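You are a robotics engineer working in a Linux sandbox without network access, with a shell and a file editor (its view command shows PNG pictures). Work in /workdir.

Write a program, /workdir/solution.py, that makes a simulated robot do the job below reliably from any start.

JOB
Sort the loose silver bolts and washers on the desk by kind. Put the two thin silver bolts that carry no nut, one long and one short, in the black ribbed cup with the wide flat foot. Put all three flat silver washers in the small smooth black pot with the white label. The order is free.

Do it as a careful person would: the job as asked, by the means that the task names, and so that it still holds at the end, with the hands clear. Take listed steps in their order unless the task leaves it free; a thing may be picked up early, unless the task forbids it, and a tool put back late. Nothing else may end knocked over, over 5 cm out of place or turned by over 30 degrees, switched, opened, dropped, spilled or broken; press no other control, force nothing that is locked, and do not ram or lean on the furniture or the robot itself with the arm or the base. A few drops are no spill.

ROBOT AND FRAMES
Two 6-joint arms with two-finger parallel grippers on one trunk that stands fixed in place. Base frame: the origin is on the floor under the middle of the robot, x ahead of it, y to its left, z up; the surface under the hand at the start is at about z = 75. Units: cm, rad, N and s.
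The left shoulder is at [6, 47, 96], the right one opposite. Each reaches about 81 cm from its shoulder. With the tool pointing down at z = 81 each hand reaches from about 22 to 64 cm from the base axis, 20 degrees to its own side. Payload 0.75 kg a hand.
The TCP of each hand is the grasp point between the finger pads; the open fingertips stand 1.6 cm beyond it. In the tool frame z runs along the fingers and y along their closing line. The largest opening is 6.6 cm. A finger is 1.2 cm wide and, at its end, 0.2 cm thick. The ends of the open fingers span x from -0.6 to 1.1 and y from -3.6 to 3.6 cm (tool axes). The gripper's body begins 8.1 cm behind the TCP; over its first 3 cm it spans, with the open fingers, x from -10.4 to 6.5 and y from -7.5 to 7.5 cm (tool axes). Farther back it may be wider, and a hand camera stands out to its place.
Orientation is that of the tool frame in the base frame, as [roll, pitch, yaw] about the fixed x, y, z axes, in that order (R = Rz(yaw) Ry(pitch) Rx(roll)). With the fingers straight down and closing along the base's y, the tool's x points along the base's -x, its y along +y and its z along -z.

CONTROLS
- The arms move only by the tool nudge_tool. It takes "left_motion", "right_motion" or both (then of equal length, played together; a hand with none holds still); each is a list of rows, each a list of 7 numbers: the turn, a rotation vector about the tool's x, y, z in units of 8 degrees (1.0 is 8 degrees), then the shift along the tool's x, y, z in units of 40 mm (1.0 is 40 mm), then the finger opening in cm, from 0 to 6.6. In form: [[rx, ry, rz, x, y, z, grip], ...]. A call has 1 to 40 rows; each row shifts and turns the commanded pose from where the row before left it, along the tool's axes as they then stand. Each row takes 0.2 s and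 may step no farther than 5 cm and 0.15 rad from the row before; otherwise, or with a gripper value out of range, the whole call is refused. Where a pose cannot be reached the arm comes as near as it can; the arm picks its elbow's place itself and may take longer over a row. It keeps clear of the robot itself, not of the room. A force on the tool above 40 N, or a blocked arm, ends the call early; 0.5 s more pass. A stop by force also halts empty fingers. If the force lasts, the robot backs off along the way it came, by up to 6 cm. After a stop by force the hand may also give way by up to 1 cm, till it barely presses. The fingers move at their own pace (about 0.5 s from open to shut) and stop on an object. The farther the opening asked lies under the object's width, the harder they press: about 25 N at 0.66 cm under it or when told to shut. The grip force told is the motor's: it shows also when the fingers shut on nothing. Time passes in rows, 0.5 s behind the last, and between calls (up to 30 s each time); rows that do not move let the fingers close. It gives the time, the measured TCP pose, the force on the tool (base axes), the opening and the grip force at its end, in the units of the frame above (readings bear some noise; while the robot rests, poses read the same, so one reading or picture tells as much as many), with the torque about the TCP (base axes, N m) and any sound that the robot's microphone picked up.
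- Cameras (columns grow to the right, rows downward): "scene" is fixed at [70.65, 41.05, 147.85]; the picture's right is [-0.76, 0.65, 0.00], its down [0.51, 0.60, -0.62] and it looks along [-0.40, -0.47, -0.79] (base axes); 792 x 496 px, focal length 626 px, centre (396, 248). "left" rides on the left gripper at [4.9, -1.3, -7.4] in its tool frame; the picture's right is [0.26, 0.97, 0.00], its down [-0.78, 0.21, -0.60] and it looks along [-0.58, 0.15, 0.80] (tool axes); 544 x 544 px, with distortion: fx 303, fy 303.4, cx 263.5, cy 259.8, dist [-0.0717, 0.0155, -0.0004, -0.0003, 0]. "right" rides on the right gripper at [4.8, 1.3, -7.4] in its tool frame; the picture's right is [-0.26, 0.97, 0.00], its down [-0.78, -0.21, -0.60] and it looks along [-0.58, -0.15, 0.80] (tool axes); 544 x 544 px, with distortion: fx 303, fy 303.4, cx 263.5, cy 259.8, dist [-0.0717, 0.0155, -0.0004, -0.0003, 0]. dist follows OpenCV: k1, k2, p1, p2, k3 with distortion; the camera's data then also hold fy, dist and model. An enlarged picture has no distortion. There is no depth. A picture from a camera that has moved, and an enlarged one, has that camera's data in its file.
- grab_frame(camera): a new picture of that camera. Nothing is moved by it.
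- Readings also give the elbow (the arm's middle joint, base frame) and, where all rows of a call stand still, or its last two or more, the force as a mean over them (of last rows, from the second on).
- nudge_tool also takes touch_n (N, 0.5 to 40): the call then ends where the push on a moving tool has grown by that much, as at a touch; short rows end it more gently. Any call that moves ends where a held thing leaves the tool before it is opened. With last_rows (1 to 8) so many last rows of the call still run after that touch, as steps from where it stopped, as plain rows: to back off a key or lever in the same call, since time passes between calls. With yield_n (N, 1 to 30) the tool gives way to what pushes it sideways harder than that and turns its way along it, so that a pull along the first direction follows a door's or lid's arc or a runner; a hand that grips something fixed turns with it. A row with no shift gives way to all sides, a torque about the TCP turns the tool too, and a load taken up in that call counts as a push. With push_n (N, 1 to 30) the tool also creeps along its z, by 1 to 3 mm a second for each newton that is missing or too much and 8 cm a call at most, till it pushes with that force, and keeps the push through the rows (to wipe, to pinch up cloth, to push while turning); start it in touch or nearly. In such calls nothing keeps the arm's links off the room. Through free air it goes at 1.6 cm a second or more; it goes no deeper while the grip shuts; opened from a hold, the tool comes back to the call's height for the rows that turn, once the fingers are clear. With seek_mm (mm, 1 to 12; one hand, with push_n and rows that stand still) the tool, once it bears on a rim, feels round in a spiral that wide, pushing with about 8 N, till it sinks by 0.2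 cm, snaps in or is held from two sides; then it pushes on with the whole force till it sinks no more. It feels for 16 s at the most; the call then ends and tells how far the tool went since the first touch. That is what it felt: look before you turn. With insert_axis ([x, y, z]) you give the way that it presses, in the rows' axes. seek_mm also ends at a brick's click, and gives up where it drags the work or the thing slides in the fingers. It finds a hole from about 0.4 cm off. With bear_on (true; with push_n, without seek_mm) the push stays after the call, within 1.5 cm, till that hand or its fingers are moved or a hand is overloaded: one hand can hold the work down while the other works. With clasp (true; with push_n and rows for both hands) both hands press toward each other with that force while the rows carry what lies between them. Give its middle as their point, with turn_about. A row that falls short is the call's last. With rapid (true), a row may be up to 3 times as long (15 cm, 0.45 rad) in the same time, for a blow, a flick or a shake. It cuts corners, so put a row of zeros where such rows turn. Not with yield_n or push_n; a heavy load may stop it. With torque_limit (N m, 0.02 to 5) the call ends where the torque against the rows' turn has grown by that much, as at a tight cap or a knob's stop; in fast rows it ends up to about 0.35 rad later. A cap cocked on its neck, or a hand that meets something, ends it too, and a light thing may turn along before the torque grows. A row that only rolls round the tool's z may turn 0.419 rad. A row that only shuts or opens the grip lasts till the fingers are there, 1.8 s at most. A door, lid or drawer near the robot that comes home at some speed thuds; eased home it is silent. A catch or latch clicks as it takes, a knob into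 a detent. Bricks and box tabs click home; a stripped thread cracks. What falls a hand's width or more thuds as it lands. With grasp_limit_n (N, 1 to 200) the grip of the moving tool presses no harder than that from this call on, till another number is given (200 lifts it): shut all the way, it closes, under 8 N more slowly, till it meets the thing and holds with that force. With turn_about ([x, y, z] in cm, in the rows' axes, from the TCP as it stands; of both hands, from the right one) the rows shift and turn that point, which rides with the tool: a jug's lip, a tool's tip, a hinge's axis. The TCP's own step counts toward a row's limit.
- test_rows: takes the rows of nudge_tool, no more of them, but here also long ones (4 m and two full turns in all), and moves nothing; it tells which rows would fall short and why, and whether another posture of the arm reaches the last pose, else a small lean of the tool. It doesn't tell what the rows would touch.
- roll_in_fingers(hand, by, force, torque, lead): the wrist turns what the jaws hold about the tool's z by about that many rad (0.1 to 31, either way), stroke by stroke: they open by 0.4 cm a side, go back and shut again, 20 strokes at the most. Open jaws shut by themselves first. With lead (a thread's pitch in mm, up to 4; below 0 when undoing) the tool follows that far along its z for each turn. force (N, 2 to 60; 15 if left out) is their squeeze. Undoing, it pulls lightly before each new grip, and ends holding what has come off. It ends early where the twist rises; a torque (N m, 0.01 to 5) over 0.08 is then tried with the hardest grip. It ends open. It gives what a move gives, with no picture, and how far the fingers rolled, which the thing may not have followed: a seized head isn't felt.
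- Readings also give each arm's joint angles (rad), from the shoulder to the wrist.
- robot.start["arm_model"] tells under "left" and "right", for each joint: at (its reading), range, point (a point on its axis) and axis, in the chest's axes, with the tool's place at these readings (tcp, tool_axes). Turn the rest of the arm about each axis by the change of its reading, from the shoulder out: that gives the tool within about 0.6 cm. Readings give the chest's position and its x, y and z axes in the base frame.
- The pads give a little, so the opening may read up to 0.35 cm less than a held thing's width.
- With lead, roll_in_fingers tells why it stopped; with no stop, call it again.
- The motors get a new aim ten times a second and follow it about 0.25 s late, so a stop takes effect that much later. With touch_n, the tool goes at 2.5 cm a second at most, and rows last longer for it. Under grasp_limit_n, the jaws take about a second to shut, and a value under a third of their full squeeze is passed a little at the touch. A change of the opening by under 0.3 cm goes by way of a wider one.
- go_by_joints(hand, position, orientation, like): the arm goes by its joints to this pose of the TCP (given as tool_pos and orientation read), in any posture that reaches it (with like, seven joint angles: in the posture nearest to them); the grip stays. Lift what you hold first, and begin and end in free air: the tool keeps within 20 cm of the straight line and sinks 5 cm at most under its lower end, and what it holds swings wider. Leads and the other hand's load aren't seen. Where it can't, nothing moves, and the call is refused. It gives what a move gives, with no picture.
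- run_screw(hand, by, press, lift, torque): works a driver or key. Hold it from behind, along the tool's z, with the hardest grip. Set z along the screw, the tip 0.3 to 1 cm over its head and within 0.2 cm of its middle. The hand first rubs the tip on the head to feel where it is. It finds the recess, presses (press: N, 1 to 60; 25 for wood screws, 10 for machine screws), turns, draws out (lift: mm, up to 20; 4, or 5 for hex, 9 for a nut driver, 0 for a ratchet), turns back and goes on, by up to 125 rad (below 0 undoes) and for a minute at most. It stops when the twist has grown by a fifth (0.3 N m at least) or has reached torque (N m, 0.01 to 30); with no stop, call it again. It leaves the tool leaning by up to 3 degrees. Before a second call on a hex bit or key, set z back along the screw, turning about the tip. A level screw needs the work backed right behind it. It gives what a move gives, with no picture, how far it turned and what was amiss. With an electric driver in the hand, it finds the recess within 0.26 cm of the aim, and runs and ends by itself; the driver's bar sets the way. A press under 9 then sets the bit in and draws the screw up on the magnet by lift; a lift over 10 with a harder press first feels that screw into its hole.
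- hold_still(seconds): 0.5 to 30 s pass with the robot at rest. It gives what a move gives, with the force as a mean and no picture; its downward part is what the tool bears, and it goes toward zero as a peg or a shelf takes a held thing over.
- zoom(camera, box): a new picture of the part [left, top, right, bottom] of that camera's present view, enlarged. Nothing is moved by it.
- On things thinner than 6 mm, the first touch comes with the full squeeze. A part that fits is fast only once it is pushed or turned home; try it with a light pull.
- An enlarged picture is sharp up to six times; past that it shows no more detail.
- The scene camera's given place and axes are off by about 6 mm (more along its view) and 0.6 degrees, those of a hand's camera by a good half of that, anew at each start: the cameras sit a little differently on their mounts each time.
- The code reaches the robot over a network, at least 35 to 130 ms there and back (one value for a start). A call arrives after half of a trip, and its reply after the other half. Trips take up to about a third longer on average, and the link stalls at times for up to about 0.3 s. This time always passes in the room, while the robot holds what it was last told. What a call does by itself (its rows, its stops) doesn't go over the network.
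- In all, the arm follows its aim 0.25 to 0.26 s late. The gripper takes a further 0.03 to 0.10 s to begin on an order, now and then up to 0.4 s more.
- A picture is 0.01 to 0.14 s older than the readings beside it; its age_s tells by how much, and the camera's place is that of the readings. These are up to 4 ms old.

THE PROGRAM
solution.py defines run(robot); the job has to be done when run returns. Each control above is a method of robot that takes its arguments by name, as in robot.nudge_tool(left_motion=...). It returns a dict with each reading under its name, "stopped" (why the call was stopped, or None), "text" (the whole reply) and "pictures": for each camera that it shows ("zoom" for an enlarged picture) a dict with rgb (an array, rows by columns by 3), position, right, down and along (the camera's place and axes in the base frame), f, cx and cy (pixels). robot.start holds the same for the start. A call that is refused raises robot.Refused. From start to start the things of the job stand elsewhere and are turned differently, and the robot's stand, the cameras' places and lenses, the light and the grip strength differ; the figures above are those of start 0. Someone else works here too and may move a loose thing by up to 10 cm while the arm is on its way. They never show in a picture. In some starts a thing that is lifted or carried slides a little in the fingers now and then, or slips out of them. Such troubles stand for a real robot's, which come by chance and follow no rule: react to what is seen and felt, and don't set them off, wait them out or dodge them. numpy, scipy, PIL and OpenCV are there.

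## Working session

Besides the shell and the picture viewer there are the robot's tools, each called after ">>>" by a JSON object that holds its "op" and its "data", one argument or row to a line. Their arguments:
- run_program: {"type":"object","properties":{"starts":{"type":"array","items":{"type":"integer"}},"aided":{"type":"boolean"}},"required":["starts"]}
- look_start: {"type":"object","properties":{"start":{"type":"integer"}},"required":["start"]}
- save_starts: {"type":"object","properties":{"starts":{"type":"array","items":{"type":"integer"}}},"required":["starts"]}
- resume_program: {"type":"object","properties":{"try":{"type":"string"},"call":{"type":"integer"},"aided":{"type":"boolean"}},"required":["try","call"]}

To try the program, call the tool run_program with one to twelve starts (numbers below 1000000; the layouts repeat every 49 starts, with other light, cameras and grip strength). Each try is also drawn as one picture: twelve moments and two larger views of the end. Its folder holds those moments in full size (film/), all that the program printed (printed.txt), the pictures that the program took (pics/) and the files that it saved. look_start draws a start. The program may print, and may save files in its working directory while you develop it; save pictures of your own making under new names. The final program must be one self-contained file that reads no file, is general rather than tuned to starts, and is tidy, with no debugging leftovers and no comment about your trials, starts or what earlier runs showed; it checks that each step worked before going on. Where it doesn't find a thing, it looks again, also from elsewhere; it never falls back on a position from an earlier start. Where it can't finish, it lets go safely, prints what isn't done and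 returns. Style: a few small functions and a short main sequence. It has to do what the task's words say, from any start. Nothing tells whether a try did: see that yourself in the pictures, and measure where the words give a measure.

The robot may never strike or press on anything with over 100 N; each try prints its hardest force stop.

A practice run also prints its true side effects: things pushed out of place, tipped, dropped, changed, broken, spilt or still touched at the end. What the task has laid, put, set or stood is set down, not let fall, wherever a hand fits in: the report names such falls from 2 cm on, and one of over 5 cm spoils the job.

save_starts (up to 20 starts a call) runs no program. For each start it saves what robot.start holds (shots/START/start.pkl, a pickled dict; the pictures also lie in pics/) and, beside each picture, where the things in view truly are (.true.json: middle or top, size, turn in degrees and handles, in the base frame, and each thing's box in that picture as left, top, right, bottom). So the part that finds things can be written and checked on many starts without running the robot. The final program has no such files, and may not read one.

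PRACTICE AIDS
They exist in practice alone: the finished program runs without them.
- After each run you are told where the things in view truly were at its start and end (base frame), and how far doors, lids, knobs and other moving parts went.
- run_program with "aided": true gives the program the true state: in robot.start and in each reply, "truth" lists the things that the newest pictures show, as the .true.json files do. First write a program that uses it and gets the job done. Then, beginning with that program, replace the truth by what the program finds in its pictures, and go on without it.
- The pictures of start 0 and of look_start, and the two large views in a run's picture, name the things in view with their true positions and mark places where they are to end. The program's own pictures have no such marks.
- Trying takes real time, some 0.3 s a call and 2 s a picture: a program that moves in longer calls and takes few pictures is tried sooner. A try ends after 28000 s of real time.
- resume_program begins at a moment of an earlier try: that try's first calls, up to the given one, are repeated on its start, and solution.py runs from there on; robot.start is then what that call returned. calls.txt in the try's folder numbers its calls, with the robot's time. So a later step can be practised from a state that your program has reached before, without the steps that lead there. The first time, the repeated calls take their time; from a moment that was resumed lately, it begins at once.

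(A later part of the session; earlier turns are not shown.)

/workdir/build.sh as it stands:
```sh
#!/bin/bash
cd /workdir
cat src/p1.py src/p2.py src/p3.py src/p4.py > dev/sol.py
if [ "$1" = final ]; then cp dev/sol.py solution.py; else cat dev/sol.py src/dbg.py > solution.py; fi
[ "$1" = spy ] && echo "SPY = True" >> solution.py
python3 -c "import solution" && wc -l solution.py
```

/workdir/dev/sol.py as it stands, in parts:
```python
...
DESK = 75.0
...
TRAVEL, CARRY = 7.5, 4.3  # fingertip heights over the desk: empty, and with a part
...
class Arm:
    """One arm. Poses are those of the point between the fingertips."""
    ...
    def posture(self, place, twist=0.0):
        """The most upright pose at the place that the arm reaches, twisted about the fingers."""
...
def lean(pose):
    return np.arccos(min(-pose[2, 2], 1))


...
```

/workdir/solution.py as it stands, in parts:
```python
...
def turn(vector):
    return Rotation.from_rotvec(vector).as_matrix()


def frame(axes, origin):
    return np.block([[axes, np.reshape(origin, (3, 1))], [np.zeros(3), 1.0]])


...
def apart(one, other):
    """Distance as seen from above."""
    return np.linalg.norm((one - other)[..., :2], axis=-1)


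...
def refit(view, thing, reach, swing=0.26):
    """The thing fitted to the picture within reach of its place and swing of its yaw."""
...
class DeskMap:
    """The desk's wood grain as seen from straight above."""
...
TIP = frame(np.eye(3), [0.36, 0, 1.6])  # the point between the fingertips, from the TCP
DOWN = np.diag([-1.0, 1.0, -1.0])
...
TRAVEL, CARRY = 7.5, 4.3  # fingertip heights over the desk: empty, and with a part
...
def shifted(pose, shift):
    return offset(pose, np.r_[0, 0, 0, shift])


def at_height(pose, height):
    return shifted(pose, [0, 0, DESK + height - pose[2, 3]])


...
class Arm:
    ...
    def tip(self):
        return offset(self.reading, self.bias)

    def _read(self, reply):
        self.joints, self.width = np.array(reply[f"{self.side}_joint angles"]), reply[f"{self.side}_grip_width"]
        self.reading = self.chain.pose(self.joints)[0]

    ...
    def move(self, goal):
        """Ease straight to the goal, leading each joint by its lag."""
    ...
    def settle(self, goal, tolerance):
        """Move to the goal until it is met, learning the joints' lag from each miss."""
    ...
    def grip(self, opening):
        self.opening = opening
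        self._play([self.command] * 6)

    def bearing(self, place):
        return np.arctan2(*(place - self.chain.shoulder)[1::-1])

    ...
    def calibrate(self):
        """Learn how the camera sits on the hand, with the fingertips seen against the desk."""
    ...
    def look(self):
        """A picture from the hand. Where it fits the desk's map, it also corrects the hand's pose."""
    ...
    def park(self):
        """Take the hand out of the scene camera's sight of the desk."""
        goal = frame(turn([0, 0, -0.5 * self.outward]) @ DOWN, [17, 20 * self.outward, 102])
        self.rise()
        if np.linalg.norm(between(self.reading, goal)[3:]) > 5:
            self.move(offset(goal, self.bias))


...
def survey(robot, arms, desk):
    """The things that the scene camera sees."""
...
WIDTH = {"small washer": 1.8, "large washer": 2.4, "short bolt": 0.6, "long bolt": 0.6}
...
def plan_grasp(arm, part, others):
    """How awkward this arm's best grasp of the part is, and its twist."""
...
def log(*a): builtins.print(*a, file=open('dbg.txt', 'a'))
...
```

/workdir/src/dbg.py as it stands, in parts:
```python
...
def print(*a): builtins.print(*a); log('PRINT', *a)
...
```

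```bash
cd /workdir; sed -n 17,36p runs/007_start0/dbg.txt | cut -c1-220; echo ...; sed -n 48,96p runs/007_start0/dbg.txt | cut -c1-220; echo; sed -n 305,420p runs/007_start0/dbg.txt | cut -c1-220
```

```text
   long bolt [22.57 -7.33 75.  ] 99 0.47
  16 r goal [44.    0.64 82.5 ] lean 14 err [ 0.02 -0.07  0.09] [-0.1  0.1 -0.3] lag v-4 ^11 v-6 ^6 ^-1 v-8 F [-19.0, -22.2, 0.3] w 3.59
 LOOK 17 right q 0.82 A 332 0.81 0.82 bias [ 1.2   3.19 -0.49] [-0.87 -1.08  0.41] tip [43.16 -0.51 83.  ]
 SIGHT large washer [44.21  0.84 75.  ] 0 0.79 moved [-0.02 -0.08  0.  ]
  18 r goal [43.97  0.54 77.14] lean 16 err [-0.14  0.11 -0.  ] [-0.1  0.1 -0. ] lag ^1 ^9 ^7 v-2 v-9 ^-1 F [-3.2, -6.1, 3.7] w 3.59
 LOOK 19 right q 0.77 A 172 0.77 bias [ 0.92  3.04 -1.1 ] [-0.76 -1.14  0.29] tip [43.93  0.59 77.02]
 SIGHT large washer [44.17  0.9  75.  ] 0 0.79 moved [-0.04  0.06  0.  ]
  20 r goal [43.93  0.6  75.84] lean 16 err [0.18 0.01 0.11] [ 0.2 -0.1 -0.4] lag v-3 ^9 ^9 ^5 v-7 v-8 F [0.6, 0.8, 4.4] w 3.59
  21 r goal [43.93  0.6  75.84] lean 16 err [ 0.12 -0.07 -0.16] [ 0.1 -0.1 -0.3] lag v-1 ^7 ^6 ^6 v-2 v-11 F [4.1, 7.2, 4.1] w 3.59
  22 r goal [43.93  0.6  75.84] lean 16 err [-0.18 -0.2  -0.32] [-0.3  0.6  0.2] lag v0 v-30 ^2 ^-2 ^1 v0 F [6.7, 9.4, -6.1] w 3.59
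  23 r goal [43.93  0.6  75.84] lean 16 err [0.21 0.05 0.27] [ 0.1 -0.1 -0.2] lag v0 v-29 v0 v-2 v-10 ^0 F [-2.6, -2.7, -6.3] w 3.59
  24 r goal [43.93  0.6  75.84] lean 16 err [ 0.1   0.01 -0.1 ] [ 0.3 -0.2 -0.1] lag v1 v-30 ^0 v-1 v2 ^-2 F [18.8, 23.6, -7.6] w 3.59
  25 r goal [43.93  0.6  75.24] lean 16 err [0.08 0.09 0.4 ] [ 0.3 -0.4 -0.1] lag v0 ^16 v-8 v3 v3 ^-6 F [-3.6, -6.9, 5.1] w 3.59
  26 r goal [43.93  0.6  75.09] lean 16 err [0.07 0.08 0.35] [ 0.2 -0.4 -0.1] lag v0 ^15 v-7 ^4 v2 v-7 F [-5.5, -7.9, 6.1] w 3.59
  27 r goal [43.93  0.6  74.94] lean 16 err [0.08 0.04 0.44] [ 0.1 -0.4 -0. ] lag v0 ^16 v-7 ^6 v0 v-7 F [-9.5, -14.6, 7.3] w 3.56
STOP 30 stopped in row 4 (right hand): the held thing left the tool; the commanded pose is now the measured one
PRINT Looking again: the right arm stopped in row 4 (right hand): the held thing left the tool; the commanded pose is now the measured one
 GRIP 31 0.8 w 0.81 f 0.1 tip [43.9   0.9  75.57]
  34 r goal [43.9  0.9 82.5] lean 16 err [-0.1  -0.11 -0.19] [-0.1 -0.  -0.1] lag v0 v-26 v-16 ^3 ^10 v-8 F [-2.0, 0.0, -9.8] w 0.81
  35 r goal [ 16.24 -21.14 102.29] lean 3 err [-0.08 -0.14  0.51] [ 1.5 -1.6 -0. ] lag ^-8 v1 ^-12 ^14 ^19 ^-13 F [6.3, 12.2, 4.2] w 0.81
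...
  45 r goal [43.39 -4.65 82.5 ] lean 4 err [-0.11 -0.02  0.43] [ 0.3 -0.3 -0. ] lag v0 ^23 v-18 v-1 ^8 v-5 F [-18.5, -21.3, 0.2] w 3.0
 LOOK 46 right q 0.83 A 356 0.83 bias [ 1.46  3.19 -0.68] [-0.96 -0.96  0.47] tip [43.07 -4.48 83.1 ]
 SIGHT small washer [43.41 -4.6  75.  ] 0 0.77 moved [-0.05 -0.03  0.  ]
  47 r goal [43.34 -4.67 77.03] lean 4 err [0.04 0.1  0.47] [ 0.4 -0.4  0. ] lag v0 ^19 v-9 v0 v3 ^-2 F [-13.6, -14.7, 4.2] w 3.0
  48 r goal [43.34 -4.67 77.03] lean 4 err [0.14 0.22 0.37] [ 0.6 -0.6  0. ] lag v0 ^24 v-12 v0 ^13 ^-2 F [-4.9, -4.5, 5.0] w 3.0
  49 r goal [43.34 -4.67 77.03] lean 4 err [-0.05  0.01 -0.2 ] [-0.1  0.1  0.1] lag v0 ^16 v-8 v0 ^9 ^-2 F [-18.7, -21.5, 2.2] w 3.0
 LOOK 50 right q 0.80 A 189 0.8 bias [ 1.3   3.26 -1.08] [-1.01 -0.94  0.46] tip [43.24 -4.65 76.82]
 SIGHT small washer [43.45 -4.57 75.  ] 0 0.78 moved [0.04 0.02 0.  ]
  51 r goal [43.38 -4.65 75.73] lean 4 err [0.15 0.15 0.21] [ 0.3 -0.4  0. ] lag v0 ^19 ^4 v0 v4 v-3 F [2.8, 5.6, 5.3] w 3.0
  52 r goal [43.38 -4.65 75.73] lean 4 err [-0.12 -0.14 -0.23] [-0.3  0.2  0. ] lag v0 ^16 ^0 v1 ^8 v-4 F [5.5, 6.8, 3.8] w 3.0
  53 r goal [43.38 -4.65 75.73] lean 4 err [ 0.01 -0.1   0.08] [-0.2  0.   0. ] lag v0 v-28 v-9 v2 ^4 v-3 F [-1.4, -0.3, -8.1] w 3.0
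  54 r goal [43.38 -4.65 75.13] lean 4 err [ 0.12 -0.15  0.15] [-0.1 -0.  -0.1] lag v2 ^20 v-10 v3 v0 v-3 F [-16.7, -19.7, 5.7] w 3.0
  55 r goal [43.38 -4.65 74.98] lean 4 err [0.1  0.01 0.27] [-0.  -0.  -0.4] lag ^3 ^19 v-3 v3 v-4 v-9 F [-18.2, -23.0, 7.5] w 3.0
  56 r goal [43.38 -4.65 74.83] lean 4 err [ 0.19 -0.03  0.45] [ 0.  -0.  -0.3] lag ^5 ^21 ^9 v2 v-7 v-5 F [-1.0, -1.6, 13.0] w 3.02
 GRIP 59 0 w 1.67 f 12.5 tip [43.7  -4.27 75.29]
  62 r goal [43.38 -4.65 79.3 ] lean 4 err [0.2  0.18 0.18] [ 0.6 -0.6 -0.2] lag ^2 v-24 v-12 v4 ^19 v-8 F [9.5, 11.8, -7.3] w 1.67
PICKED small washer [43.46 -4.57 75.  ] 0 0.84
  65 r goal [48.98 -5.86 79.43] lean 11 err [-0.07  0.04  0.11] [-0.2  0.1  0.2] lag v-1 ^16 v-5 ^0 v-5 v-3 F [-18.8, -18.6, 3.4] w 1.67
  66 r goal [54.38 -7.25 79.38] lean 18 err [-0.04  0.15  0.08] [ 0.3  0.1 -0.1] lag v-2 ^16 v-4 ^-5 v-4 ^-2 F [-19.7, -16.0, 3.4] w 1.67
 LOOK 67 right q 0.83 A 167 0.83 0.82 bias [ 1.48  2.91 -1.03] [-0.9  -1.19  0.13] tip [54.44 -7.36 79.14]
 SIGHT pot [53.86 -8.08 75.  ] 0 0.72 moved [-0.05 -0.45  0.  ]
  68 r goal [54.33 -7.7  79.08] lean 18 err [ 0.02  0.11 -0.19] [ 0.8  0.  -0.1] lag v0 v-25 ^-7 v-8 v12 ^1 F [25.6, 21.6, -5.7] w 1.67
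  69 r goal [54.33 -7.7  79.08] lean 18 err [-0.28 -0.23 -0.33] [-0.4  0.7 -0.1] lag ^3 v-25 v-13 v-7 ^9 ^-1 F [-3.2, -3.2, -8.0] w 1.67
  70 r goal [54.33 -7.7  79.08] lean 18 err [-0.11 -0.09 -0.02] [-0.1  0.3 -0.2] lag ^3 v-23 v-13 v-8 v2 ^-2 F [-4.5, -3.6, -6.9] w 1.67
  71 r goal [54.33 -7.7  77.08] lean 18 err [0.03 0.07 0.21] [0.2 0.  0.1] lag ^3 ^18 ^0 v-12 v0 ^3 F [-2.6, -3.0, 5.5] w 1.67
 GRIP 72 2.15 w 2.16 f 0.0 tip [54.28 -7.73 77.02]
  75 r goal [53.96 -8.   78.51] lean 18 err [-0.14  0.12 -0.34] [-0.4  0.3  0.4] lag ^0 v-34 ^8 ^-2 ^3 v0 F [23.3, 20.0, -7.3] w 2.16
  76 r goal [53.82 -7.88 82.5 ] lean 17 err [-0.14 -0.01 -0.45] [-0.2  0.2  0.3] lag ^2 v-27 v-20 ^-4 ^18 v0 F [-1.4, -1.5, -9.0] w 2.16
PUT pot [53.91 -7.64 75.  ] 0 0.78
  79 r goal [43.99  0.84 82.5 ] lean 18 err [ 0.06 -0.16 -0.25] [-0.6 -0.3 -0. ] lag ^2 ^14 v-14 v1 ^11 ^-4 F [-10.0, -12.6, 0.2] w 3.65
 LOOK 80 right q 0.82 A 305 0.82 bias [ 0.99  3.16 -0.92] [-0.76 -1.16  0.27] tip [44.19  0.71 82.39]
 SIGHT large washer [44.21  1.07 75.  ] 0 0.78 moved [-0.01 -0.07  0.  ]
  81 r goal [43.98  0.77 77.14] lean 17 err [ 0.05 -0.12 -0.14] [-0.5 -0.1  0.1] lag ^3 ^13 ^2 ^4 v-5 ^0 F [-9.0, -11.1, 4.8] w 3.65
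 LOOK 82 right q 0.77 A 173 0.77 bias [ 0.98  3.1  -1.21] [-0.78 -1.06  0.36] tip [44.01  0.75 77.09]
 SIGHT large washer [44.19  1.1  75.  ] 0 0.77 moved [-0.02  0.03  0.  ]
  83 r goal [43.95  0.8  75.84] lean 17 err [0.07 0.22 0.4 ] [ 0.5 -0.5 -0.2] lag v-2 ^21 ^0 ^6 v2 v-11 F [3.4, 4.4, 4.3] w 3.65
  84 r goal [43.95  0.8  75.84] lean 17 err [-0.02 -0.21 -0.19] [-0.3  0.1  0.3] lag v0 ^18 ^-3 ^5 ^10 v-2 F [-6.1, -6.7, 4.9] w 3.65
  85 r goal [43.95  0.8  75.84] lean 17 err [ 0.03 -0.18 -0.15] [-0.3  0.4 -0.4] lag v2 ^15 v-8 ^2 ^2 ^-2 F [-15.5, -20.5, 4.7] w 3.65
  86 r goal [43.95  0.8  75.84] lean 17 err [ 0.31 -0.12 -0.07] [-0.3 -0.6  0.2] lag ^5 v-27 ^1 v1 v2 v-4 F [4.7, 6.3, -7.7] w 3.65
  87 r goal [43.95  0.8  75.84] lean 17 err [0.04 0.1  0.03] [ 0.2 -0.1  0. ] lag ^4 v-28 ^4 ^1 v3 v-3 F [7.7, 9.8, -8.3] w 3.65
  88 r goal [43.95  0.8  75.24] lean 17 err [-0.12  0.1   0.27] [ 0.3 -0.2  0. ] lag ^2 ^25 ^-7 ^1 v10 v-5 F [-4.6, -7.6, 5.8] w 3.65
  89 r goal [43.95  0.8  75.09] lean 17 err [-0.08  0.15  0.27] [ 0.3 -0.1 -0.2] lag v0 ^22 v-13 ^1 ^7 v-9 F [-17.7, -22.2, 6.9] w 3.65
  90 r goal [43.95  0.8  74.94] lean 17 err [-0.03  0.21  0.49] [ 0.3 -0.1 -0.2] lag v0 ^22 v-4 ^1 ^-1 v-8 F [-9.4, -11.1, 8.5] w 3.65
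 GRIP 93 0 w 2.02 f 10.0 tip [44.33  1.09 75.59]
STOP 96 stopped in row 5 (right hand): the held thing left the tool; the commanded pose is now the measured one
PRINT Looking again: the right arm stopped in row 5 (right hand): the held thing left the tool; the commanded pose is now the measured one
 GRIP 97 0.8 w 0.81 f 0.2 tip [44.4   1.15 76.98]
  100 r goal [44.4   1.15 82.5 ] lean 18 err [-0.38 -0.03 -0.99] [-0.4  0.4  0.4] lag v-2 v-36 v-24 ^1 ^19 v-1 F [0.5, 1.4, -9.2] w 0.81
  101 r goal [ 16.22 -21.06 102.36] lean 3 err [-0.23 -0.05 -0.05] [ 1.2 -0.7  0.4] lag ^-4 v-7 ^-18 ^5 ^29 ^-3 F [4.8, 14.2, 3.5] w 0.81

   thin post [ 55.44 -24.65  75.  ] 0 0.61
  341 r goal [44.96  1.95 82.5 ] lean 21 err [-0.15  0.15  0.87] [ 0.3  0.1 -0.3] lag v-3 ^11 v1 ^1 ^-8 v-6 F [-17.9, -22.4, 0.5] w 3.59
 LOOK 342 right q 0.78 A 343 0.78 bias [ 1.    2.93 -0.97] [-0.67 -1.15  0.36] tip [44.84  2.14 83.47]
 SIGHT large washer [45.15  2.21 75.  ] 0 0.79 moved [-0.04 -0.03  0.  ]
  343 r goal [44.92  1.92 77.18] lean 21 err [0.07 0.29 1.24] [ 1.  -0.5  0.2] lag v0 ^22 ^-4 v-12 v5 ^10 F [2.5, 3.5, 5.3] w 3.59
  344 r goal [44.92  1.92 77.18] lean 21 err [ 0.03 -0.29 -0.06] [-0.6 -0.  -0.3] lag v0 ^17 v-7 v1 ^0 ^-3 F [-16.1, -22.9, 2.6] w 3.59
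 LOOK 345 right q 0.74 A 178 0.74 bias [ 0.85  3.   -1.18] [-0.69 -1.24  0.28] tip [44.93  1.55 77.04]
 SIGHT large washer [45.15  2.12 75.  ] 0 0.78 moved [ 0.  -0.1  0. ]
  346 r goal [44.92  1.83 75.88] lean 21 err [-0.17 -0.14 -0.03] [-0.5  0.5 -0.2] lag v-1 ^17 ^0 ^2 v-9 v-4 F [-8.9, -11.9, 4.2] w 3.59
  347 r goal [44.92  1.83 75.88] lean 21 err [-0.16 -0.1  -0.3 ] [-0.5  0.4  0.2] lag v-1 ^11 ^2 ^1 v-14 v-1 F [-15.3, -19.0, 5.2] w 3.59
  348 r goal [44.92  1.83 75.88] lean 21 err [0.11 0.33 0.63] [ 0.8 -0.5  0.1] lag v-2 v-34 ^3 ^0 v-6 ^2 F [8.9, 11.6, -8.2] w 3.59
  349 r goal [44.92  1.83 75.88] lean 21 err [-0.12 -0.15 -0.08] [-0.2  0.4 -0. ] lag v-1 ^14 ^0 v-6 ^-3 ^4 F [-15.7, -20.2, 4.2] w 3.59
  350 r goal [44.92  1.83 75.88] lean 21 err [0.22 0.32 0.3 ] [ 0.9 -0.4 -0.1] lag v0 ^14 v-1 v-10 v2 ^6 F [3.6, 5.3, 2.8] w 3.59
  351 r goal [44.92  1.83 75.88] lean 21 err [ 0.18 -0.03  0.1 ] [-0.  -0.3 -0. ] lag v0 ^14 ^2 v-2 ^-1 ^3 F [-10.7, -13.3, 3.6] w 3.59
  352 r goal [44.92  1.83 75.28] lean 21 err [ 0.04 -0.05  0.15] [-0.1  0.1 -0.1] lag v1 ^17 ^2 ^0 v-6 ^3 F [-2.2, -4.3, 7.0] w 3.62
  353 r goal [44.92  1.83 75.13] lean 21 err [ 0.04 -0.05  0.3 ] [-0.1  0.1 -0.1] lag v1 ^19 ^2 ^0 v-8 ^3 F [-7.1, -9.0, 9.8] w 3.59
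  354 r goal [44.92  1.83 74.98] lean 21 err [ 0.06 -0.02  0.46] [ 0.   0.  -0.1] lag v1 ^22 ^2 ^-1 v-9 ^4 F [2.5, 4.2, 11.4] w 3.59
 GRIP 357 0 w 1.97 f 10.1 tip [45.15  1.88 75.4 ]
STOP 360 stopped in row 5 (right hand): the held thing left the tool; the commanded pose is now the measured one
PRINT Looking again: the right arm stopped in row 5 (right hand): the held thing left the tool; the commanded pose is now the measured one
 GRIP 361 0.8 w 0.81 f 0.1 tip [45.26  2.16 77.31]
  364 r goal [45.26  2.16 82.5 ] lean 22 err [-0.28 -0.1  -0.79] [-0.2  0.3  0.1] lag v-2 v-40 v-22 ^0 ^16 v-3 F [-0.6, -2.2, -9.1] w 0.81
  365 r goal [ 16.31 -21.24 102.28] lean 3 err [-0.13  0.03  0.37] [ 1.5 -1.2  0.2] lag ^-7 v-12 ^-9 ^9 ^17 ^-3 F [7.3, 13.9, 3.3] w 0.81
SURVEY 374 
   pot [53.95 -7.55 75.  ] 0 0.75 
   cup [54.98 18.53 75.  ] 0 0.95 
   large washer [45.58  2.56 75.  ] 0 0.84 
   thick post [ 58.92 -30.48  75.  ] 0 0.68 
   thin post [ 55.44 -24.65  75.  ] 0 0.61
  375 r goal [45.35  2.27 82.5 ] lean 22 err [-0.2  -0.13 -1.01] [-0.5  0.6 -0. ] lag v0 ^1 v-7 ^-3 ^4 v-2 F [-17.7, -22.4, 1.2] w 3.59
 LOOK 376 right q 0.77 A 298 0.77 bias [ 0.95  3.   -1.01] [-0.71 -1.14  0.29] tip [45.14  2.23 81.5 ]
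 SIGHT large washer [45.54  2.53 75.  ] 0 0.82 moved [-0.04 -0.03  0.  ]
  377 r goal [45.31  2.24 77.19] lean 22 err [-0.12 -0.33 -0.82] [-0.6  0.1 -0.2] lag v0 ^7 ^-10 v4 v8 ^-4 F [-2.3, -3.9, 4.4] w 3.59
  378 r goal [45.31  2.24 77.19] lean 22 err [-0.01 -0.09 -0.35] [-0.4  0.1 -0.1] lag v0 v-44 v1 ^4 ^-4 v-6 F [-4.1, -4.8, -6.7] w 3.59
  379 r goal [45.31  2.24 77.19] lean 22 err [-0.03  0.11 -0.03] [-0.   0.1  0.3] lag v0 v-46 ^1 ^-1 v0 v1 F [11.9, 17.0, -7.7] w 3.59
 LOOK 380 right q 0.75 A 180 0.75 bias [ 0.95  2.97 -1.21] [-0.67 -1.18  0.27] tip [45.31  2.31 77.13]
 SIGHT large washer [45.52  2.56 75.  ] 0 0.75 moved [-0.02  0.03  0.  ]
  381 r goal [45.29  2.27 75.89] lean 22 err [ 0.06  0.06 -0.25] [0.  0.2 0.1] lag v0 ^0 ^8 v-3 v0 ^4 F [-2.0, -2.3, 5.2] w 3.59
  382 r goal [45.29  2.27 75.89] lean 22 err [ 0.04  0.1  -0.06] [0.1 0.  0.2] lag v0 v-49 ^13 v-5 v0 ^9 F [14.1, 18.7, -8.4] w 3.59
  383 r goal [45.29  2.27 75.29] lean 22 err [-0.01 -0.07  0.09] [-0.1  0.1 -0.1] lag v0 ^5 ^10 v-4 v-5 ^5 F [0.2, -0.5, 10.2] w 3.59
  384 r goal [45.29  2.27 75.14] lean 22 err [ 0.02 -0.08  0.23] [-0.2 -0.  -0. ] lag v0 ^8 ^9 v-2 v-5 ^6 F [3.1, 3.0, 11.5] w 3.59
  385 r goal [45.29  2.27 74.99] lean 22 err [ 0.03 -0.07  0.4 ] [ 0.  -0.1 -0.1] lag v0 ^13 ^5 ^2 v-3 ^4 F [-4.1, -7.7, 12.0] w 3.59
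 GRIP 388 0 w 0.0 f 19.3 tip [45.41  2.51 75.63]
PRINT Looking again: the large washer is not in the fingers
 GRIP 391 0.8 w 0.84 f 1.3 tip [45.28  2.56 75.5 ]
  394 r goal [45.28  2.56 82.5 ] lean 22 err [-0.11  0.08 -0.21] [ 0.   0.2 -0.2] lag v-1 v-51 v0 ^0 ^-1 v-6 F [-1.5, -0.4, -8.7] w 0.81
  395 r goal [ 16.33 -21.18 102.27] lean 3 err [-0.19 -0.19  0.45] [ 1.6 -1.3 -0.2] lag ^-7 v-13 ^-7 ^10 ^15 ^-7 F [5.0, 10.7, 3.1] w 0.81
SURVEY 404 
   pot [53.95 -7.55 75.  ] 0 0.76 
   cup [54.98 18.53 75.  ] 0 0.95 
   large washer [46.01  3.36 75.  ] 0 0.85 
   thick post [ 58.92 -30.54  75.  ] 0 0.69 
   thin post [ 55.46 -24.62  75.  ] 0 0.62
  405 l goal [45.87  3.51 82.5 ] lean 7 err [-0.02  0.15 -0.47] [0.8 0.3 0.1] lag v-3 ^-27 v25 ^10 ^-16 v-6 F [-18.7, 17.9, 0.4] w 3.59
 LOOK 406 left q 0.81 A 334 0.81 bias [ 3.18  1.31 -1.31] [-0.77  0.47 -0.03] tip [45.86  3.95 81.84]
 SIGHT large washer [45.94  3.35 75.  ] 0 0.79 moved [-0.07 -0.01  0.  ]
  407 l goal [45.8   3.5  77.07] lean 8 err [ 0.28  0.2  -0.28] [ 0.2 -0.3 -0.3] lag v0 ^-19 ^26 ^9 v-16 v3 F [1.2, -2.7, 5.6] w 3.59
  408 l goal [45.8   3.5  77.07] lean 8 err [ 0.18  0.45 -0.27] [0.7 0.3 0.2] lag ^4 v-55 ^29 ^12 ^-14 ^1 F [-1.6, 2.1, -3.3] w 3.59
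  409 l goal [45.8   3.5  77.07] lean 8 err [ 0.05  0.06 -0.16] [0.3 0.  0.2] lag ^2 v-58 ^34 ^15 v-23 ^-4 F [5.6, -5.1, -2.9] w 3.59
 LOOK 410 left q 0.73 A 185 0.73 bias [ 2.98  1.18 -1.58] [-0.81  0.46 -0.09] tip [45.81  3.55 76.85]
 SIGHT large washer [45.97  3.42 75.  ] 0 0.77 moved [0.04 0.06 0.  ]
  411 l goal [45.83  3.57 75.77] lean 8 err [-0.32  0.05 -0.45] [ 0.5  0.6 -0.1] lag ^0 ^-21 ^29 ^11 v-28 ^-2 F [-9.7, 11.5, 7.6] w 3.59
  412 l goal [45.83  3.57 75.77] lean 8 err [ 0.1  -0.07 -0.26] [ 0.2 -0.3 -0.5] lag v-1 v-60 ^34 v7 v-22 ^2 F [7.4, -8.3, -3.7] w 3.59
  413 l goal [45.83  3.57 75.77] lean 8 err [-0.03 -0.01 -0.34] [ 0.2 -0.  -0.1] lag v-2 v-60 ^32 ^15 ^-11 ^0 F [14.7, -15.6, -3.8] w 3.59
  414 l goal [45.83  3.57 75.77] lean 8 err [-0.04  0.   -0.39] [ 0.2 -0.  -0.1] lag v-3 v-60 ^30 ^18 ^-9 ^0 F [14.6, -14.5, -5.3] w 3.59
  415 l goal [45.83  3.57 75.77] lean 8 err [-0.14  0.1  -0.32] [0.  0.7 0.5] lag v-1 v-58 ^29 ^7 ^-14 ^-2 F [12.0, -13.6, -4.1] w 3.59
  416 l goal [45.83  3.57 75.77] lean 8 err [ 0.18  0.14 -0.35] [-0.1  0.1  0.4] lag ^5 v-58 ^27 v2 v-16 v0 F [2.1, -1.8, -4.4] w 3.59
  417 l goal [45.83  3.57 75.17] lean 8 err [0.16 0.03 0.15] [-0.2 -0.2 -0.1] lag ^6 ^-11 ^27 v3 v-17 v5 F [0.8, 0.4, 12.5] w 3.59
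  418 l goal [45.83  3.57 75.02] lean 8 err [0.19 0.01 0.31] [-0.2 -0.3 -0.6] lag ^6 ^-9 ^27 v3 v-17 ^10 F [-5.6, 8.4, 12.7] w 3.59
  419 l goal [45.83  3.57 74.87] lean 8 err [0.19 0.12 0.33] [ 0.1 -0.3 -0.9] lag ^6 ^-8 ^28 v7 v-22 ^14 F [-6.4, 9.1, 15.8] w 3.59
  420 l goal [45.83  3.57 74.72] lean 8 err [0.2  0.05 0.51] [ 0.1 -0.2 -0.8] lag ^6 ^-7 ^33 ^12 v-28 ^14 F [-12.2, 15.8, 15.2] w 3.54
 GRIP 423 0 w 2.27 f 12.1 tip [45.79  2.96 75.29]
  426 l goal [45.83  3.57 79.3 ] lean 8 err [ 0.02  0.05 -0.88] [ 0.4  0.2 -0.4] lag v-1 v-71 v22 v4 ^-9 ^5 F [6.0, -6.0, -9.2] w 2.27
  427 l goal [45.83  3.57 79.3 ] lean 8 err [-0.06  0.21 -0.85] [ 0.8  0.5 -0.2] lag v0 v-70 ^35 v7 ^-16 ^6 F [11.0, -13.1, -6.7] w 2.27
  428 l goal [45.83  3.57 79.3 ] lean 8 err [-0.07  0.19 -0.93] [0.7 0.5 0.4] lag v0 v-70 ^32 ^13 v-19 ^-2 F [19.1, -20.3, -4.5] w 2.27
  429 l goal [45.83  3.57 79.3 ] lean 8 err [-0.11  0.17 -0.98] [0.6 0.6 0.5] lag v0 v-70 ^30 ^13 v-17 v-6 F [-2.0, 2.9, -6.5] w 2.27
  430 l goal [45.83  3.57 79.3 ] lean 8 err [-0.12  0.05 -0.85] [ 0.3  0.5 -0. ] lag v0 v-68 ^30 ^8 v-14 v-1 F [8.5, -9.9, -6.8] w 2.27
  431 l goal [45.83  3.57 79.3 ] lean 8 err [-0.08  0.23 -0.93] [ 0.7  0.4 -0.1] lag v0 v-68 ^28 v10 ^-13 ^0 F [20.4, -20.8, -5.0] w 2.27
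PRINT Looking again: the left hand fell short
  432 l goal [45.75  3.8  79.3 ] lean 7 err [ 0.05 -0.05 -0.64] [-0. -0. -0.] lag v0 v-64 v14 v8 ^-1 ^0 F [0.6, 0.4, -7.3] w 2.27
  433 l goal [41.4   1.88 78.98] lean 2 err [ 0.26 -0.36  0.29] [-0.7 -0.5  0.1] lag ^4 ^-24 v26 ^8 ^-8 ^-1 F [-10.1, 13.7, 2.8] w 2.27
  434 l goal [41.4   1.88 78.98] lean 2 err [-0.22  0.15 -0.93] [ 0.7  0.6 -0.2] lag ^3 ^-31 ^30 ^8 ^-12 ^2 F [3.4, -3.7, 3.4] w 2.27
  435 l goal [41.4   1.88 78.98] lean 2 err [-0.16  0.06 -0.79] [ 0.6  0.5 -0. ] lag ^2 v-70 ^35 ^7 v-19 ^1 F [8.6, -10.3, -4.9] w 2.27
  436 l goal [41.4   1.88 78.98] lean 2 err [-0.1   0.03 -0.87] [ 0.4  0.3 -0.1] lag ^1 v-70 ^32 ^8 v-15 ^1 F [18.7, -22.1, -5.7] w 2.27
  437 l goal [41.4   1.88 78.98] lean 2 err [-0.35  0.31 -1.03] [ 1.1  0.9 -0.1] lag ^0 v-70 ^27 ^7 ^-18 ^2 F [-0.5, 0.0, -7.7] w 2.27
  438 l goal [41.4   1.88 78.98] lean 2 err [-0.28  0.26 -0.91] [ 0.9  0.7 -0.1] lag ^0 v-68 ^27 ^7 v-21 ^2 F [-2.0, 2.8, -6.7] w 2.27
PRINT Looking again: the left hand fell short
  439 l goal [41.11  2.13 79.3 ] lean 1 err [ 0.07 -0.09 -0.72] [-0.   0.  -0.1] lag ^0 v-68 v20 ^7 ^-6 ^3 F [-1.3, 1.1, -6.6] w 2.27
  440 l goal [39.09  1.02 78.94] lean 1 err [ 0.14  0.25 -1.04] [0.4 0.4 0.3] lag ^5 v-72 ^30 ^5 ^-9 ^4 F [16.7, -21.7, -7.2] w 2.27
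  441 l goal [39.09  1.02 78.94] lean 1 err [-0.23  0.32 -1.05] [1.  0.7 0.2] lag ^3 v-70 ^26 ^6 ^-13 ^0 F [11.4, -15.1, -5.4] w 2.27
  442 l goal [39.09  1.02 78.94] lean 1 err [-0.13  0.33 -1.14] [ 0.9  0.4 -0.2] lag ^4 v-70 ^22 ^10 v-14 v0 F [0.7, 0.5, -7.9] w 2.27
  443 l goal [39.09  1.02 78.94] lean 1 err [ 0.14 -0.17 -0.23] [ 0.1  0.1 -0.3] lag ^4 v-68 v37 ^9 ^-21 v4 F [5.1, -7.8, -4.8] w 2.27
  444 l goal [37.   0.  79.3] lean 8 err [-0.08  0.16 -0.81] [0.5 0.3 0.1] lag ^3 v-67 ^23 v10 v-12 ^-1 F [14.5, -19.4, -6.6] w 2.27
  445 l goal [37.   0.  79.3] lean 8 err [-0.14  0.09 -0.75] [0.2 0.3 0.1] lag ^3 v-64 ^18 v6 ^-9 v2 F [4.0, -7.1, -5.6] w 2.27
  446 l goal [37.   0.  79.3] lean 8 err [-0.09  0.14 -0.65] [0.5 0.3 0.2] lag ^3 v-64 v14 v8 ^-10 v-1 F [-1.2, 2.4, -7.7] w 2.27
  447 l goal [37.   0.  79.3] lean 8 err [-0.01  0.05 -0.34] [0.4 0.2 0.1] lag ^3 v-62 v20 v9 ^-15 v-2 F [-1.7, 3.6, -6.5] w 2.27
 LOOK 448 left q 0.76 A 239 0.76 bias [ 3.27  0.89 -1.56] [-0.74  0.6  -0.08] tip [37.06  0.19 78.97]
  449 l goal [37.    0.   75.47] lean 8 err [-0.02 -0.08 -0.15] [ 0.4 -0.  -0.4] lag ^1 ^-22 ^31 ^13 v-21 v0 F [0.4, -0.2, 7.6] w 2.27
 GRIP 450 3.5999999999999996 w 3.62 f 0.1 tip [37.18 -0.02 75.28]
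  453 l goal [37.18 -0.02 82.5 ] lean 7 err [-0.21  0.18 -1.02] [ 0.3  0.4 -0.3] lag ^2 v-62 v-1 v5 ^3 ^6 F [0.7, -0.9, -9.0] w 3.67
  454 l goal [36.98  0.16 82.5 ] lean 7 err [-0.1   0.11 -0.96] [0.3 0.2 0. ] lag ^2 v-64 v3 v8 ^2 ^0 F [0.6, -2.2, -9.0] w 3.67
  455 l goal [ 16.26  20.6  101.92] lean 3 err [ 0.01 -0.03 -0.31] [-0.9 -0.2 -0.4] lag ^2 v-43 ^8 ^11 ^11 ^7 F [5.9, -12.0, 0.2] w 3.67
SURVEY 464 
   pot [53.94 -7.51 75.  ] 0 0.76 
   cup [54.98 18.53 75.  ] 0 0.95 
   large washer [37.14 -0.24 75.  ] 0 0.86 
   thick post [ 58.92 -30.48  75.  ] 0 0.69 
   thin post [ 55.44 -24.65  75.  ] 0 0.61 
   long bolt [22.72 -0.3  75.  ] 93 0.47 
   thin post [ 64.82 -37.92  75.  ] 0 0.45
  465 r goal [37.09 -0.32 82.5 ] lean 3 err [-0.17  0.09 -0.32] [-0.2 -0.1  0. ] lag v-3 ^0 v-2 v-1 ^1 v-5 F [-16.4, -23.2, 0.0] w 3.59
 LOOK 466 right q 0.77 A 382 0.77 0.77 bias [ 1.05  3.63 -0.79] [-0.94 -0.85  0.59] tip [36.65  0.11 82.5 ]
 SIGHT large washer [37.11 -0.13 75.  ] 0 0.81 moved [-0.03  0.11  0.  ]
  467 r goal [37.07 -0.19 77.02] lean 2 err [-0.25 -0.05 -0.25] [-0.  -0.1 -0.1] lag v-3 ^7 ^-5 v-1 v12 ^0 F [1.4, 1.6, 4.3] w 3.59
  468 r goal [37.07 -0.19 77.02] lean 2 err [-0.02 -0.11 -0.53] [-0.1 -0.2 -0.2] lag v-3 ^2 v-10 ^5 ^11 v-7 F [-16.1, -22.1, 2.8] w 3.59
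  469 r goal [37.07 -0.19 77.02] lean 2 err [-0.   -0.01  0.14] [-0.2 -0.1 -0.1] lag v-4 v-47 v-4 ^6 ^0 v-8 F [0.8, 3.6, -8.7] w 3.59
```

```bash
cd /workdir; cat > dev/leans.py <<'E'
import sys,pickle,json,glob,numpy as np
sys.path.insert(0,'dev')
import sol
from sol import *
class R: pass
for s in range(20):
    r=R(); r.start=pickle.load(open(f'shots/{s}/start.pkl','rb'))
    f=glob.glob(f'shots/{s}/**/*scene*.true.json',recursive=True)[0]
    T=json.load(open(f)); T=T if isinstance(T,list) else T.get('things',T)
    arms=[Arm(r,x,None) for x in ('left','right')]
    out=[]
    for t in T:
        n=t['name']
        if any(w in n for w in ('washer','bolt','cup','pot')):
            p=np.array([*t.get('centre',t.get('top'))[:2],DESK+CARRY])
            out.append('%s(%d,%d) %d/%d'%(n[:14],p[0],p[1],*[np.degrees(lean(a.posture(p))) for a in arms]))
    print(s,'; '.join(out))
E
python3 dev/leans.py; python3 -c "
import pickle;s=pickle.load(open('shots/0/start.pkl','rb'));print(s['arm_model']['right'])"
```

```text
0 long six-milli(48,20) 0/68; short six-mill(45,8) 0/34; eight-millimet(45,1) 11/16; small black po(54,-7) 52/18; six-millimetre(44,-4) 21/4; six-millimetre(48,-22) 68/0; yellow bolt(56,-24) 68/0; big silver bol(60,-30) 68/1
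1 long six-milli(40,20) 0/68; short six-mill(27,15) 0/26; eight-millimet(31,0) 0/0; small black po(60,-9) 68/27; six-millimetre(26,-12) 19/0; six-millimetre(46,-20) 68/0; yellow bolt(51,-29) 68/0; big silver bol(55,-35) 68/0
2 long six-milli(41,11) 0/34; short six-mill(22,7) 0/2; eight-millimet(21,2) 0/0; small black po(42,-19) 68/0; six-millimetre(32,-1) 0/0; six-millimetre(36,-11) 28/0; yellow bolt(46,-29) 68/0; big silver bol(50,-35) 68/0; short five-mil(45,49) 0/68
3 long six-milli(35,15) 0/36; short six-mill(29,13) 0/23; eight-millimet(24,11) 0/13; small black po(58,0) 43/41; six-millimetre(23,-5) 0/0; six-millimetre(45,-9) 36/0; yellow bolt(51,-19) 68/0; big silver bol(55,-25) 68/0
4 long six-milli(35,27) 0/68; short six-mill(27,10) 0/13; eight-millimet(32,4) 0/4; small black po(48,-17) 68/0; six-millimetre(27,-11) 17/0; six-millimetre(34,-19) 47/0; yellow bolt(51,-24) 68/0; big silver bol(55,-30) 68/0
5 long six-milli(46,23) 0/68; short six-mill(27,17) 0/34; eight-millimet(36,-2) 5/0; small black po(50,-11) 52/2; six-millimetre(28,-10) 14/0; six-millimetre(38,-18) 53/0; yellow bolt(51,-29) 68/0; big silver bol(55,-35) 68/0
6 long six-milli(40,17) 0/53; short six-mill(23,6) 0/1; eight-millimet(24,0) 0/0; small black po(56,-10) 68/17; six-millimetre(34,-8) 17/0; six-millimetre(42,-18) 61/0; yellow bolt(51,-29) 68/0; big silver bol(55,-35) 68/0
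7 long six-milli(36,17) 0/45; short six-mill(32,12) 0/24; eight-millimet(24,1) 0/0; small black po(47,-17) 68/0; six-millimetre(28,-19) 38/0; six-millimetre(42,-24) 68/0; yellow bolt(51,-29) 68/0; big silver bol(55,-35) 68/0
8 long six-milli(40,25) 0/68; short six-mill(32,15) 0/32; eight-millimet(36,3) 0/8; small black po(52,4) 19/36; six-millimetre(28,-8) 9/0; six-millimetre(44,-21) 68/0; yellow bolt(56,-24) 68/0; short five-mil(55,54) 0/68; big silver bol(60,-30) 68/1; medium eight-m(55,62) 0/68
9 long six-milli(35,10) 0/22; short six-mill(29,3) 0/0; eight-millimet(26,-1) 0/0; small black po(59,-4) 56/33; six-millimetre(23,-18) 33/0; six-millimetre(37,-21) 63/0; yellow bolt(51,-29) 68/0
10 long six-milli(39,13) 0/34; short six-mill(25,11) 0/15; eight-millimet(35,5) 0/10; small black po(59,4) 33/59; six-millimetre(25,-1) 0/0; six-millimetre(37,-11) 28/0; yellow bolt(51,-19) 68/0; big silver bol(55,-25) 68/0
11 long six-milli(45,16) 0/60; short six-mill(40,4) 0/14; eight-millimet(35,-2) 3/0; small black po(58,-14) 68/15; six-millimetre(29,-10) 16/0; six-millimetre(43,-25) 68/0; yellow bolt(51,-34) 68/0; big silver bol(55,-40) 68/0; short five-mil(50,44) 0/68
12 long six-milli(38,16) 0/43; short six-mill(23,11) 0/13; eight-millimet(30,6) 0/8; small black po(47,3) 12/24; six-millimetre(31,-10) 18/0; six-millimetre(42,-16) 53/0; yellow bolt(51,-19) 68/0; big silver bol(55,-25) 68/0
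13 long six-milli(36,15) 0/37; short six-mill(30,1) 0/0; eight-millimet(31,-10) 17/0; small black po(50,-9) 48/5; six-millimetre(28,-12) 19/0; six-millimetre(38,-25) 68/0; yellow bolt(51,-29) 68/0
14 long six-milli(48,18) 0/68; short six-mill(40,4) 0/16; eight-millimet(32,0) 0/0; small black po(54,-15) 68/4; six-millimetre(40,-5) 18/0; six-millimetre(48,-20) 68/0; yellow bolt(56,-29) 68/0; big silver bol(60,-35) 68/0
15 long six-milli(42,25) 0/68; short six-mill(28,14) 0/25; eight-millimet(27,0) 0/0; small black po(52,-3) 36/21; six-millimetre(34,-12) 28/0; six-millimetre(44,-16) 57/0; yellow bolt(51,-29) 68/0; big silver bol(55,-35) 68/0; short five-mil(50,49) 0/68; medium eight-m(50,57) 0/68
16 long six-milli(39,21) 0/68; short six-mill(25,7) 0/4; eight-millimet(31,0) 0/0; small black po(54,-8) 52/16; six-millimetre(24,-11) 14/0; six-millimetre(42,-17) 57/0; yellow bolt(51,-29) 68/0; big silver bol(55,-35) 68/0; short five-mil(50,49) 0/68
17 long six-milli(37,9) 0/24; short six-mill(32,1) 0/0; eight-millimet(32,-3) 2/0; small black po(47,-3) 26/11; six-millimetre(31,-16) 35/0; six-millimetre(41,-25) 68/0; yellow bolt(46,-29) 68/0; big silver bol(50,-35) 68/0
18 long six-milli(42,15) 0/46; short six-mill(25,6) 0/3; eight-millimet(27,-3) 0/0; small black po(51,-14) 68/1; six-millimetre(33,-10) 20/0; six-millimetre(36,-21) 60/0; yellow bolt(51,-34) 68/0; big silver bol(55,-40) 68/0
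19 long six-milli(36,18) 0/48; short six-mill(34,-1) 0/0; eight-millimet(32,-4) 5/0; small black po(45,-9) 34/0; six-millimetre(27,-11) 16/0; six-millimetre(41,-25) 68/0; yellow bolt(46,-29) 68/0; short five-mil(45,49) 0/68
{'at': [0.92607, 0.38485, 0.0, 1.17688, -0.00087, 1.59209, 0.92398], 'range': [[-3.05433, 3.05433], [-1.81514, 1.22173], [0.0, 0.0], [0.03491, 3.10669], [-3.05433, 3.05433], [-1.8326, 2.19911], [-3.05433, 3.05433]], 'point': [[6.0, -47.0, -4.81], [6.0, -47.0, 0.0], [6.0, -47.0, 0.0], [16.09, -33.59, 25.57], [28.11, -17.6, 25.75], [34.12, -9.61, 25.84], [34.05, -9.72, 15.37]], 'axis': [[0.0, 0.0, 1.0], [-0.7992, 0.601, 0.0], [0.0, 0.0, 0.0], [-0.7992, 0.601, 0.0], [0.601, 0.7992, 0.009], [-0.7992, 0.6011, -0.0009], [-0.0067, -0.0105, -0.9999]], 'slides': [False, False, False, False, False, False, False], 'tcp': [33.99, -9.82, 5.87], 'tool_axes': [[-1.0, -0.0012, 0.0059], [-0.0013, 0.9999, -0.0104], [-0.0059, -0.0104, -0.9999]]}
```

```bash
cd /workdir; cat > src/exp1.py <<'E'

def truth_of(robot, place):
    T = [t for t in robot.last.get('truth') or [] if 'washer' in t['name']]
    return min(T, key=lambda t: apart(np.array(t['centre']), place), default=None)

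def _run(robot):
    desk = DeskMap(); rng = np.random.default_rng(int(abs(robot.start['left_tool_pos'][0] * 1000)))
    arms = [Arm(robot, side, desk) for side in ("left", "right")]
    for arm in arms:
        arm.calibrate(); arm.park()
    things = survey(robot, arms, desk)
    # does go_by_joints set the command exactly?
    for arm in arms:
        tool = arm.chain.pose(arm.command)[0] @ np.linalg.inv(TIP)
        try:
            r = robot.go_by_joints(hand=arm.side, position=tool[:3, 3].tolist(), orientation=Rotation.from_matrix(tool[:3, :3]).as_euler('xyz').tolist(), like=arm.joints.tolist())
            log('GBJ', (1000 * (arm.command - arm.joints)).round(), (1000 * (arm.command - r[arm.side + '_joint angles'])).round(), r['text'][:400])
        except robot.Refused as e: log('REFUSED', e)
    for part in [t for t in things if 'washer' in t.kind and t.score > 0.65][:2]:
        others = [t for t in things if t is not part]
        arm = min(arms, key=lambda a: plan_grasp(a, part, others)[0])
        for a in arms: a.park()
        for trial in range(14):
            ln, sh, dp, mode = rng.choice([0, 0.17, 0.33]), rng.choice([-0.2, 0.1, 0.4]), rng.choice([0.45, 0.75]), rng.integers(2)
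            def gp(part):
                p = arm.posture(part.place + [0, 0, CARRY]); l = max(lean(p), ln)
                p = frame(turn([0, 0, arm.bearing(part.place)]) @ turn([0, -l, 0]) @ DOWN, part.place + [0, 0, 0.49 * np.sin(l)])
                return shifted(p, sh * turn([0, 0, arm.bearing(part.place)])[:, 0])
            try:
                arm.opening = WIDTH[part.kind] + 1.2
                if trial == 0:
                    arm.move(at_height(gp(part), TRAVEL)); arm.look()
                arm.settle(shifted(gp(part), [0, 0, 2]), 0.4)
                v = arm.look()
                t = truth_of(robot, part.place)
                part = refit(v, part._replace(place=np.r_[t['centre'][:2], DESK]), 1.8)
                if part.score < 0.5: continue
                pose = gp(part)
                arm.settle(shifted(pose, [0, 0, 0.7]), 0.25)
                for depth in np.arange(-0.1, 1.5, 0.15):
                    arm.move(shifted(pose, [0, 0, -depth]))
                    if depth > 0.1 and arm.tip[2, 3] > pose[2, 3] - depth + dp: break
                B = turn([0, 0, arm.bearing(part.place)])
                p0 = (arm.tip[:3, 3] - part.place) @ B; fz = robot.last[arm.side + '_wrist_force'][2]
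                res = ''
                try:
                    arm.grip(0 if mode == 0 else WIDTH[part.kind] - 0.4)
                    p1 = (arm.tip[:3, 3] - part.place) @ B; res += ' slide %s w %.2f f %.1f' % (p1 - p0, arm.width, robot.last[arm.side + '_grip_force'])
                    arm.move(shifted(pose, [0, 0, 1.5])); res += ' lifted %.2f' % arm.width
                    arm.move(shifted(pose, [0, 0, 0.1]))
                except Trouble as e:
                    res += ' LOST'
                    for a in arms: a._read(robot.last); a.command = a.joints
                log('TRIAL', part.kind, arm.side, 'lean %d sh %.1f dp %.2f mode %d' % (np.degrees(lean(pose)), sh, dp, mode), 'at', p0, 'fz', fz, res)
                arm.grip(WIDTH[part.kind] + 1.2)
            except Trouble as e: log('TROUBLE', e)
    for a in arms: a.park()
E
./build.sh; cat src/exp1.py >> solution.py
```

```text
967 solution.py
```

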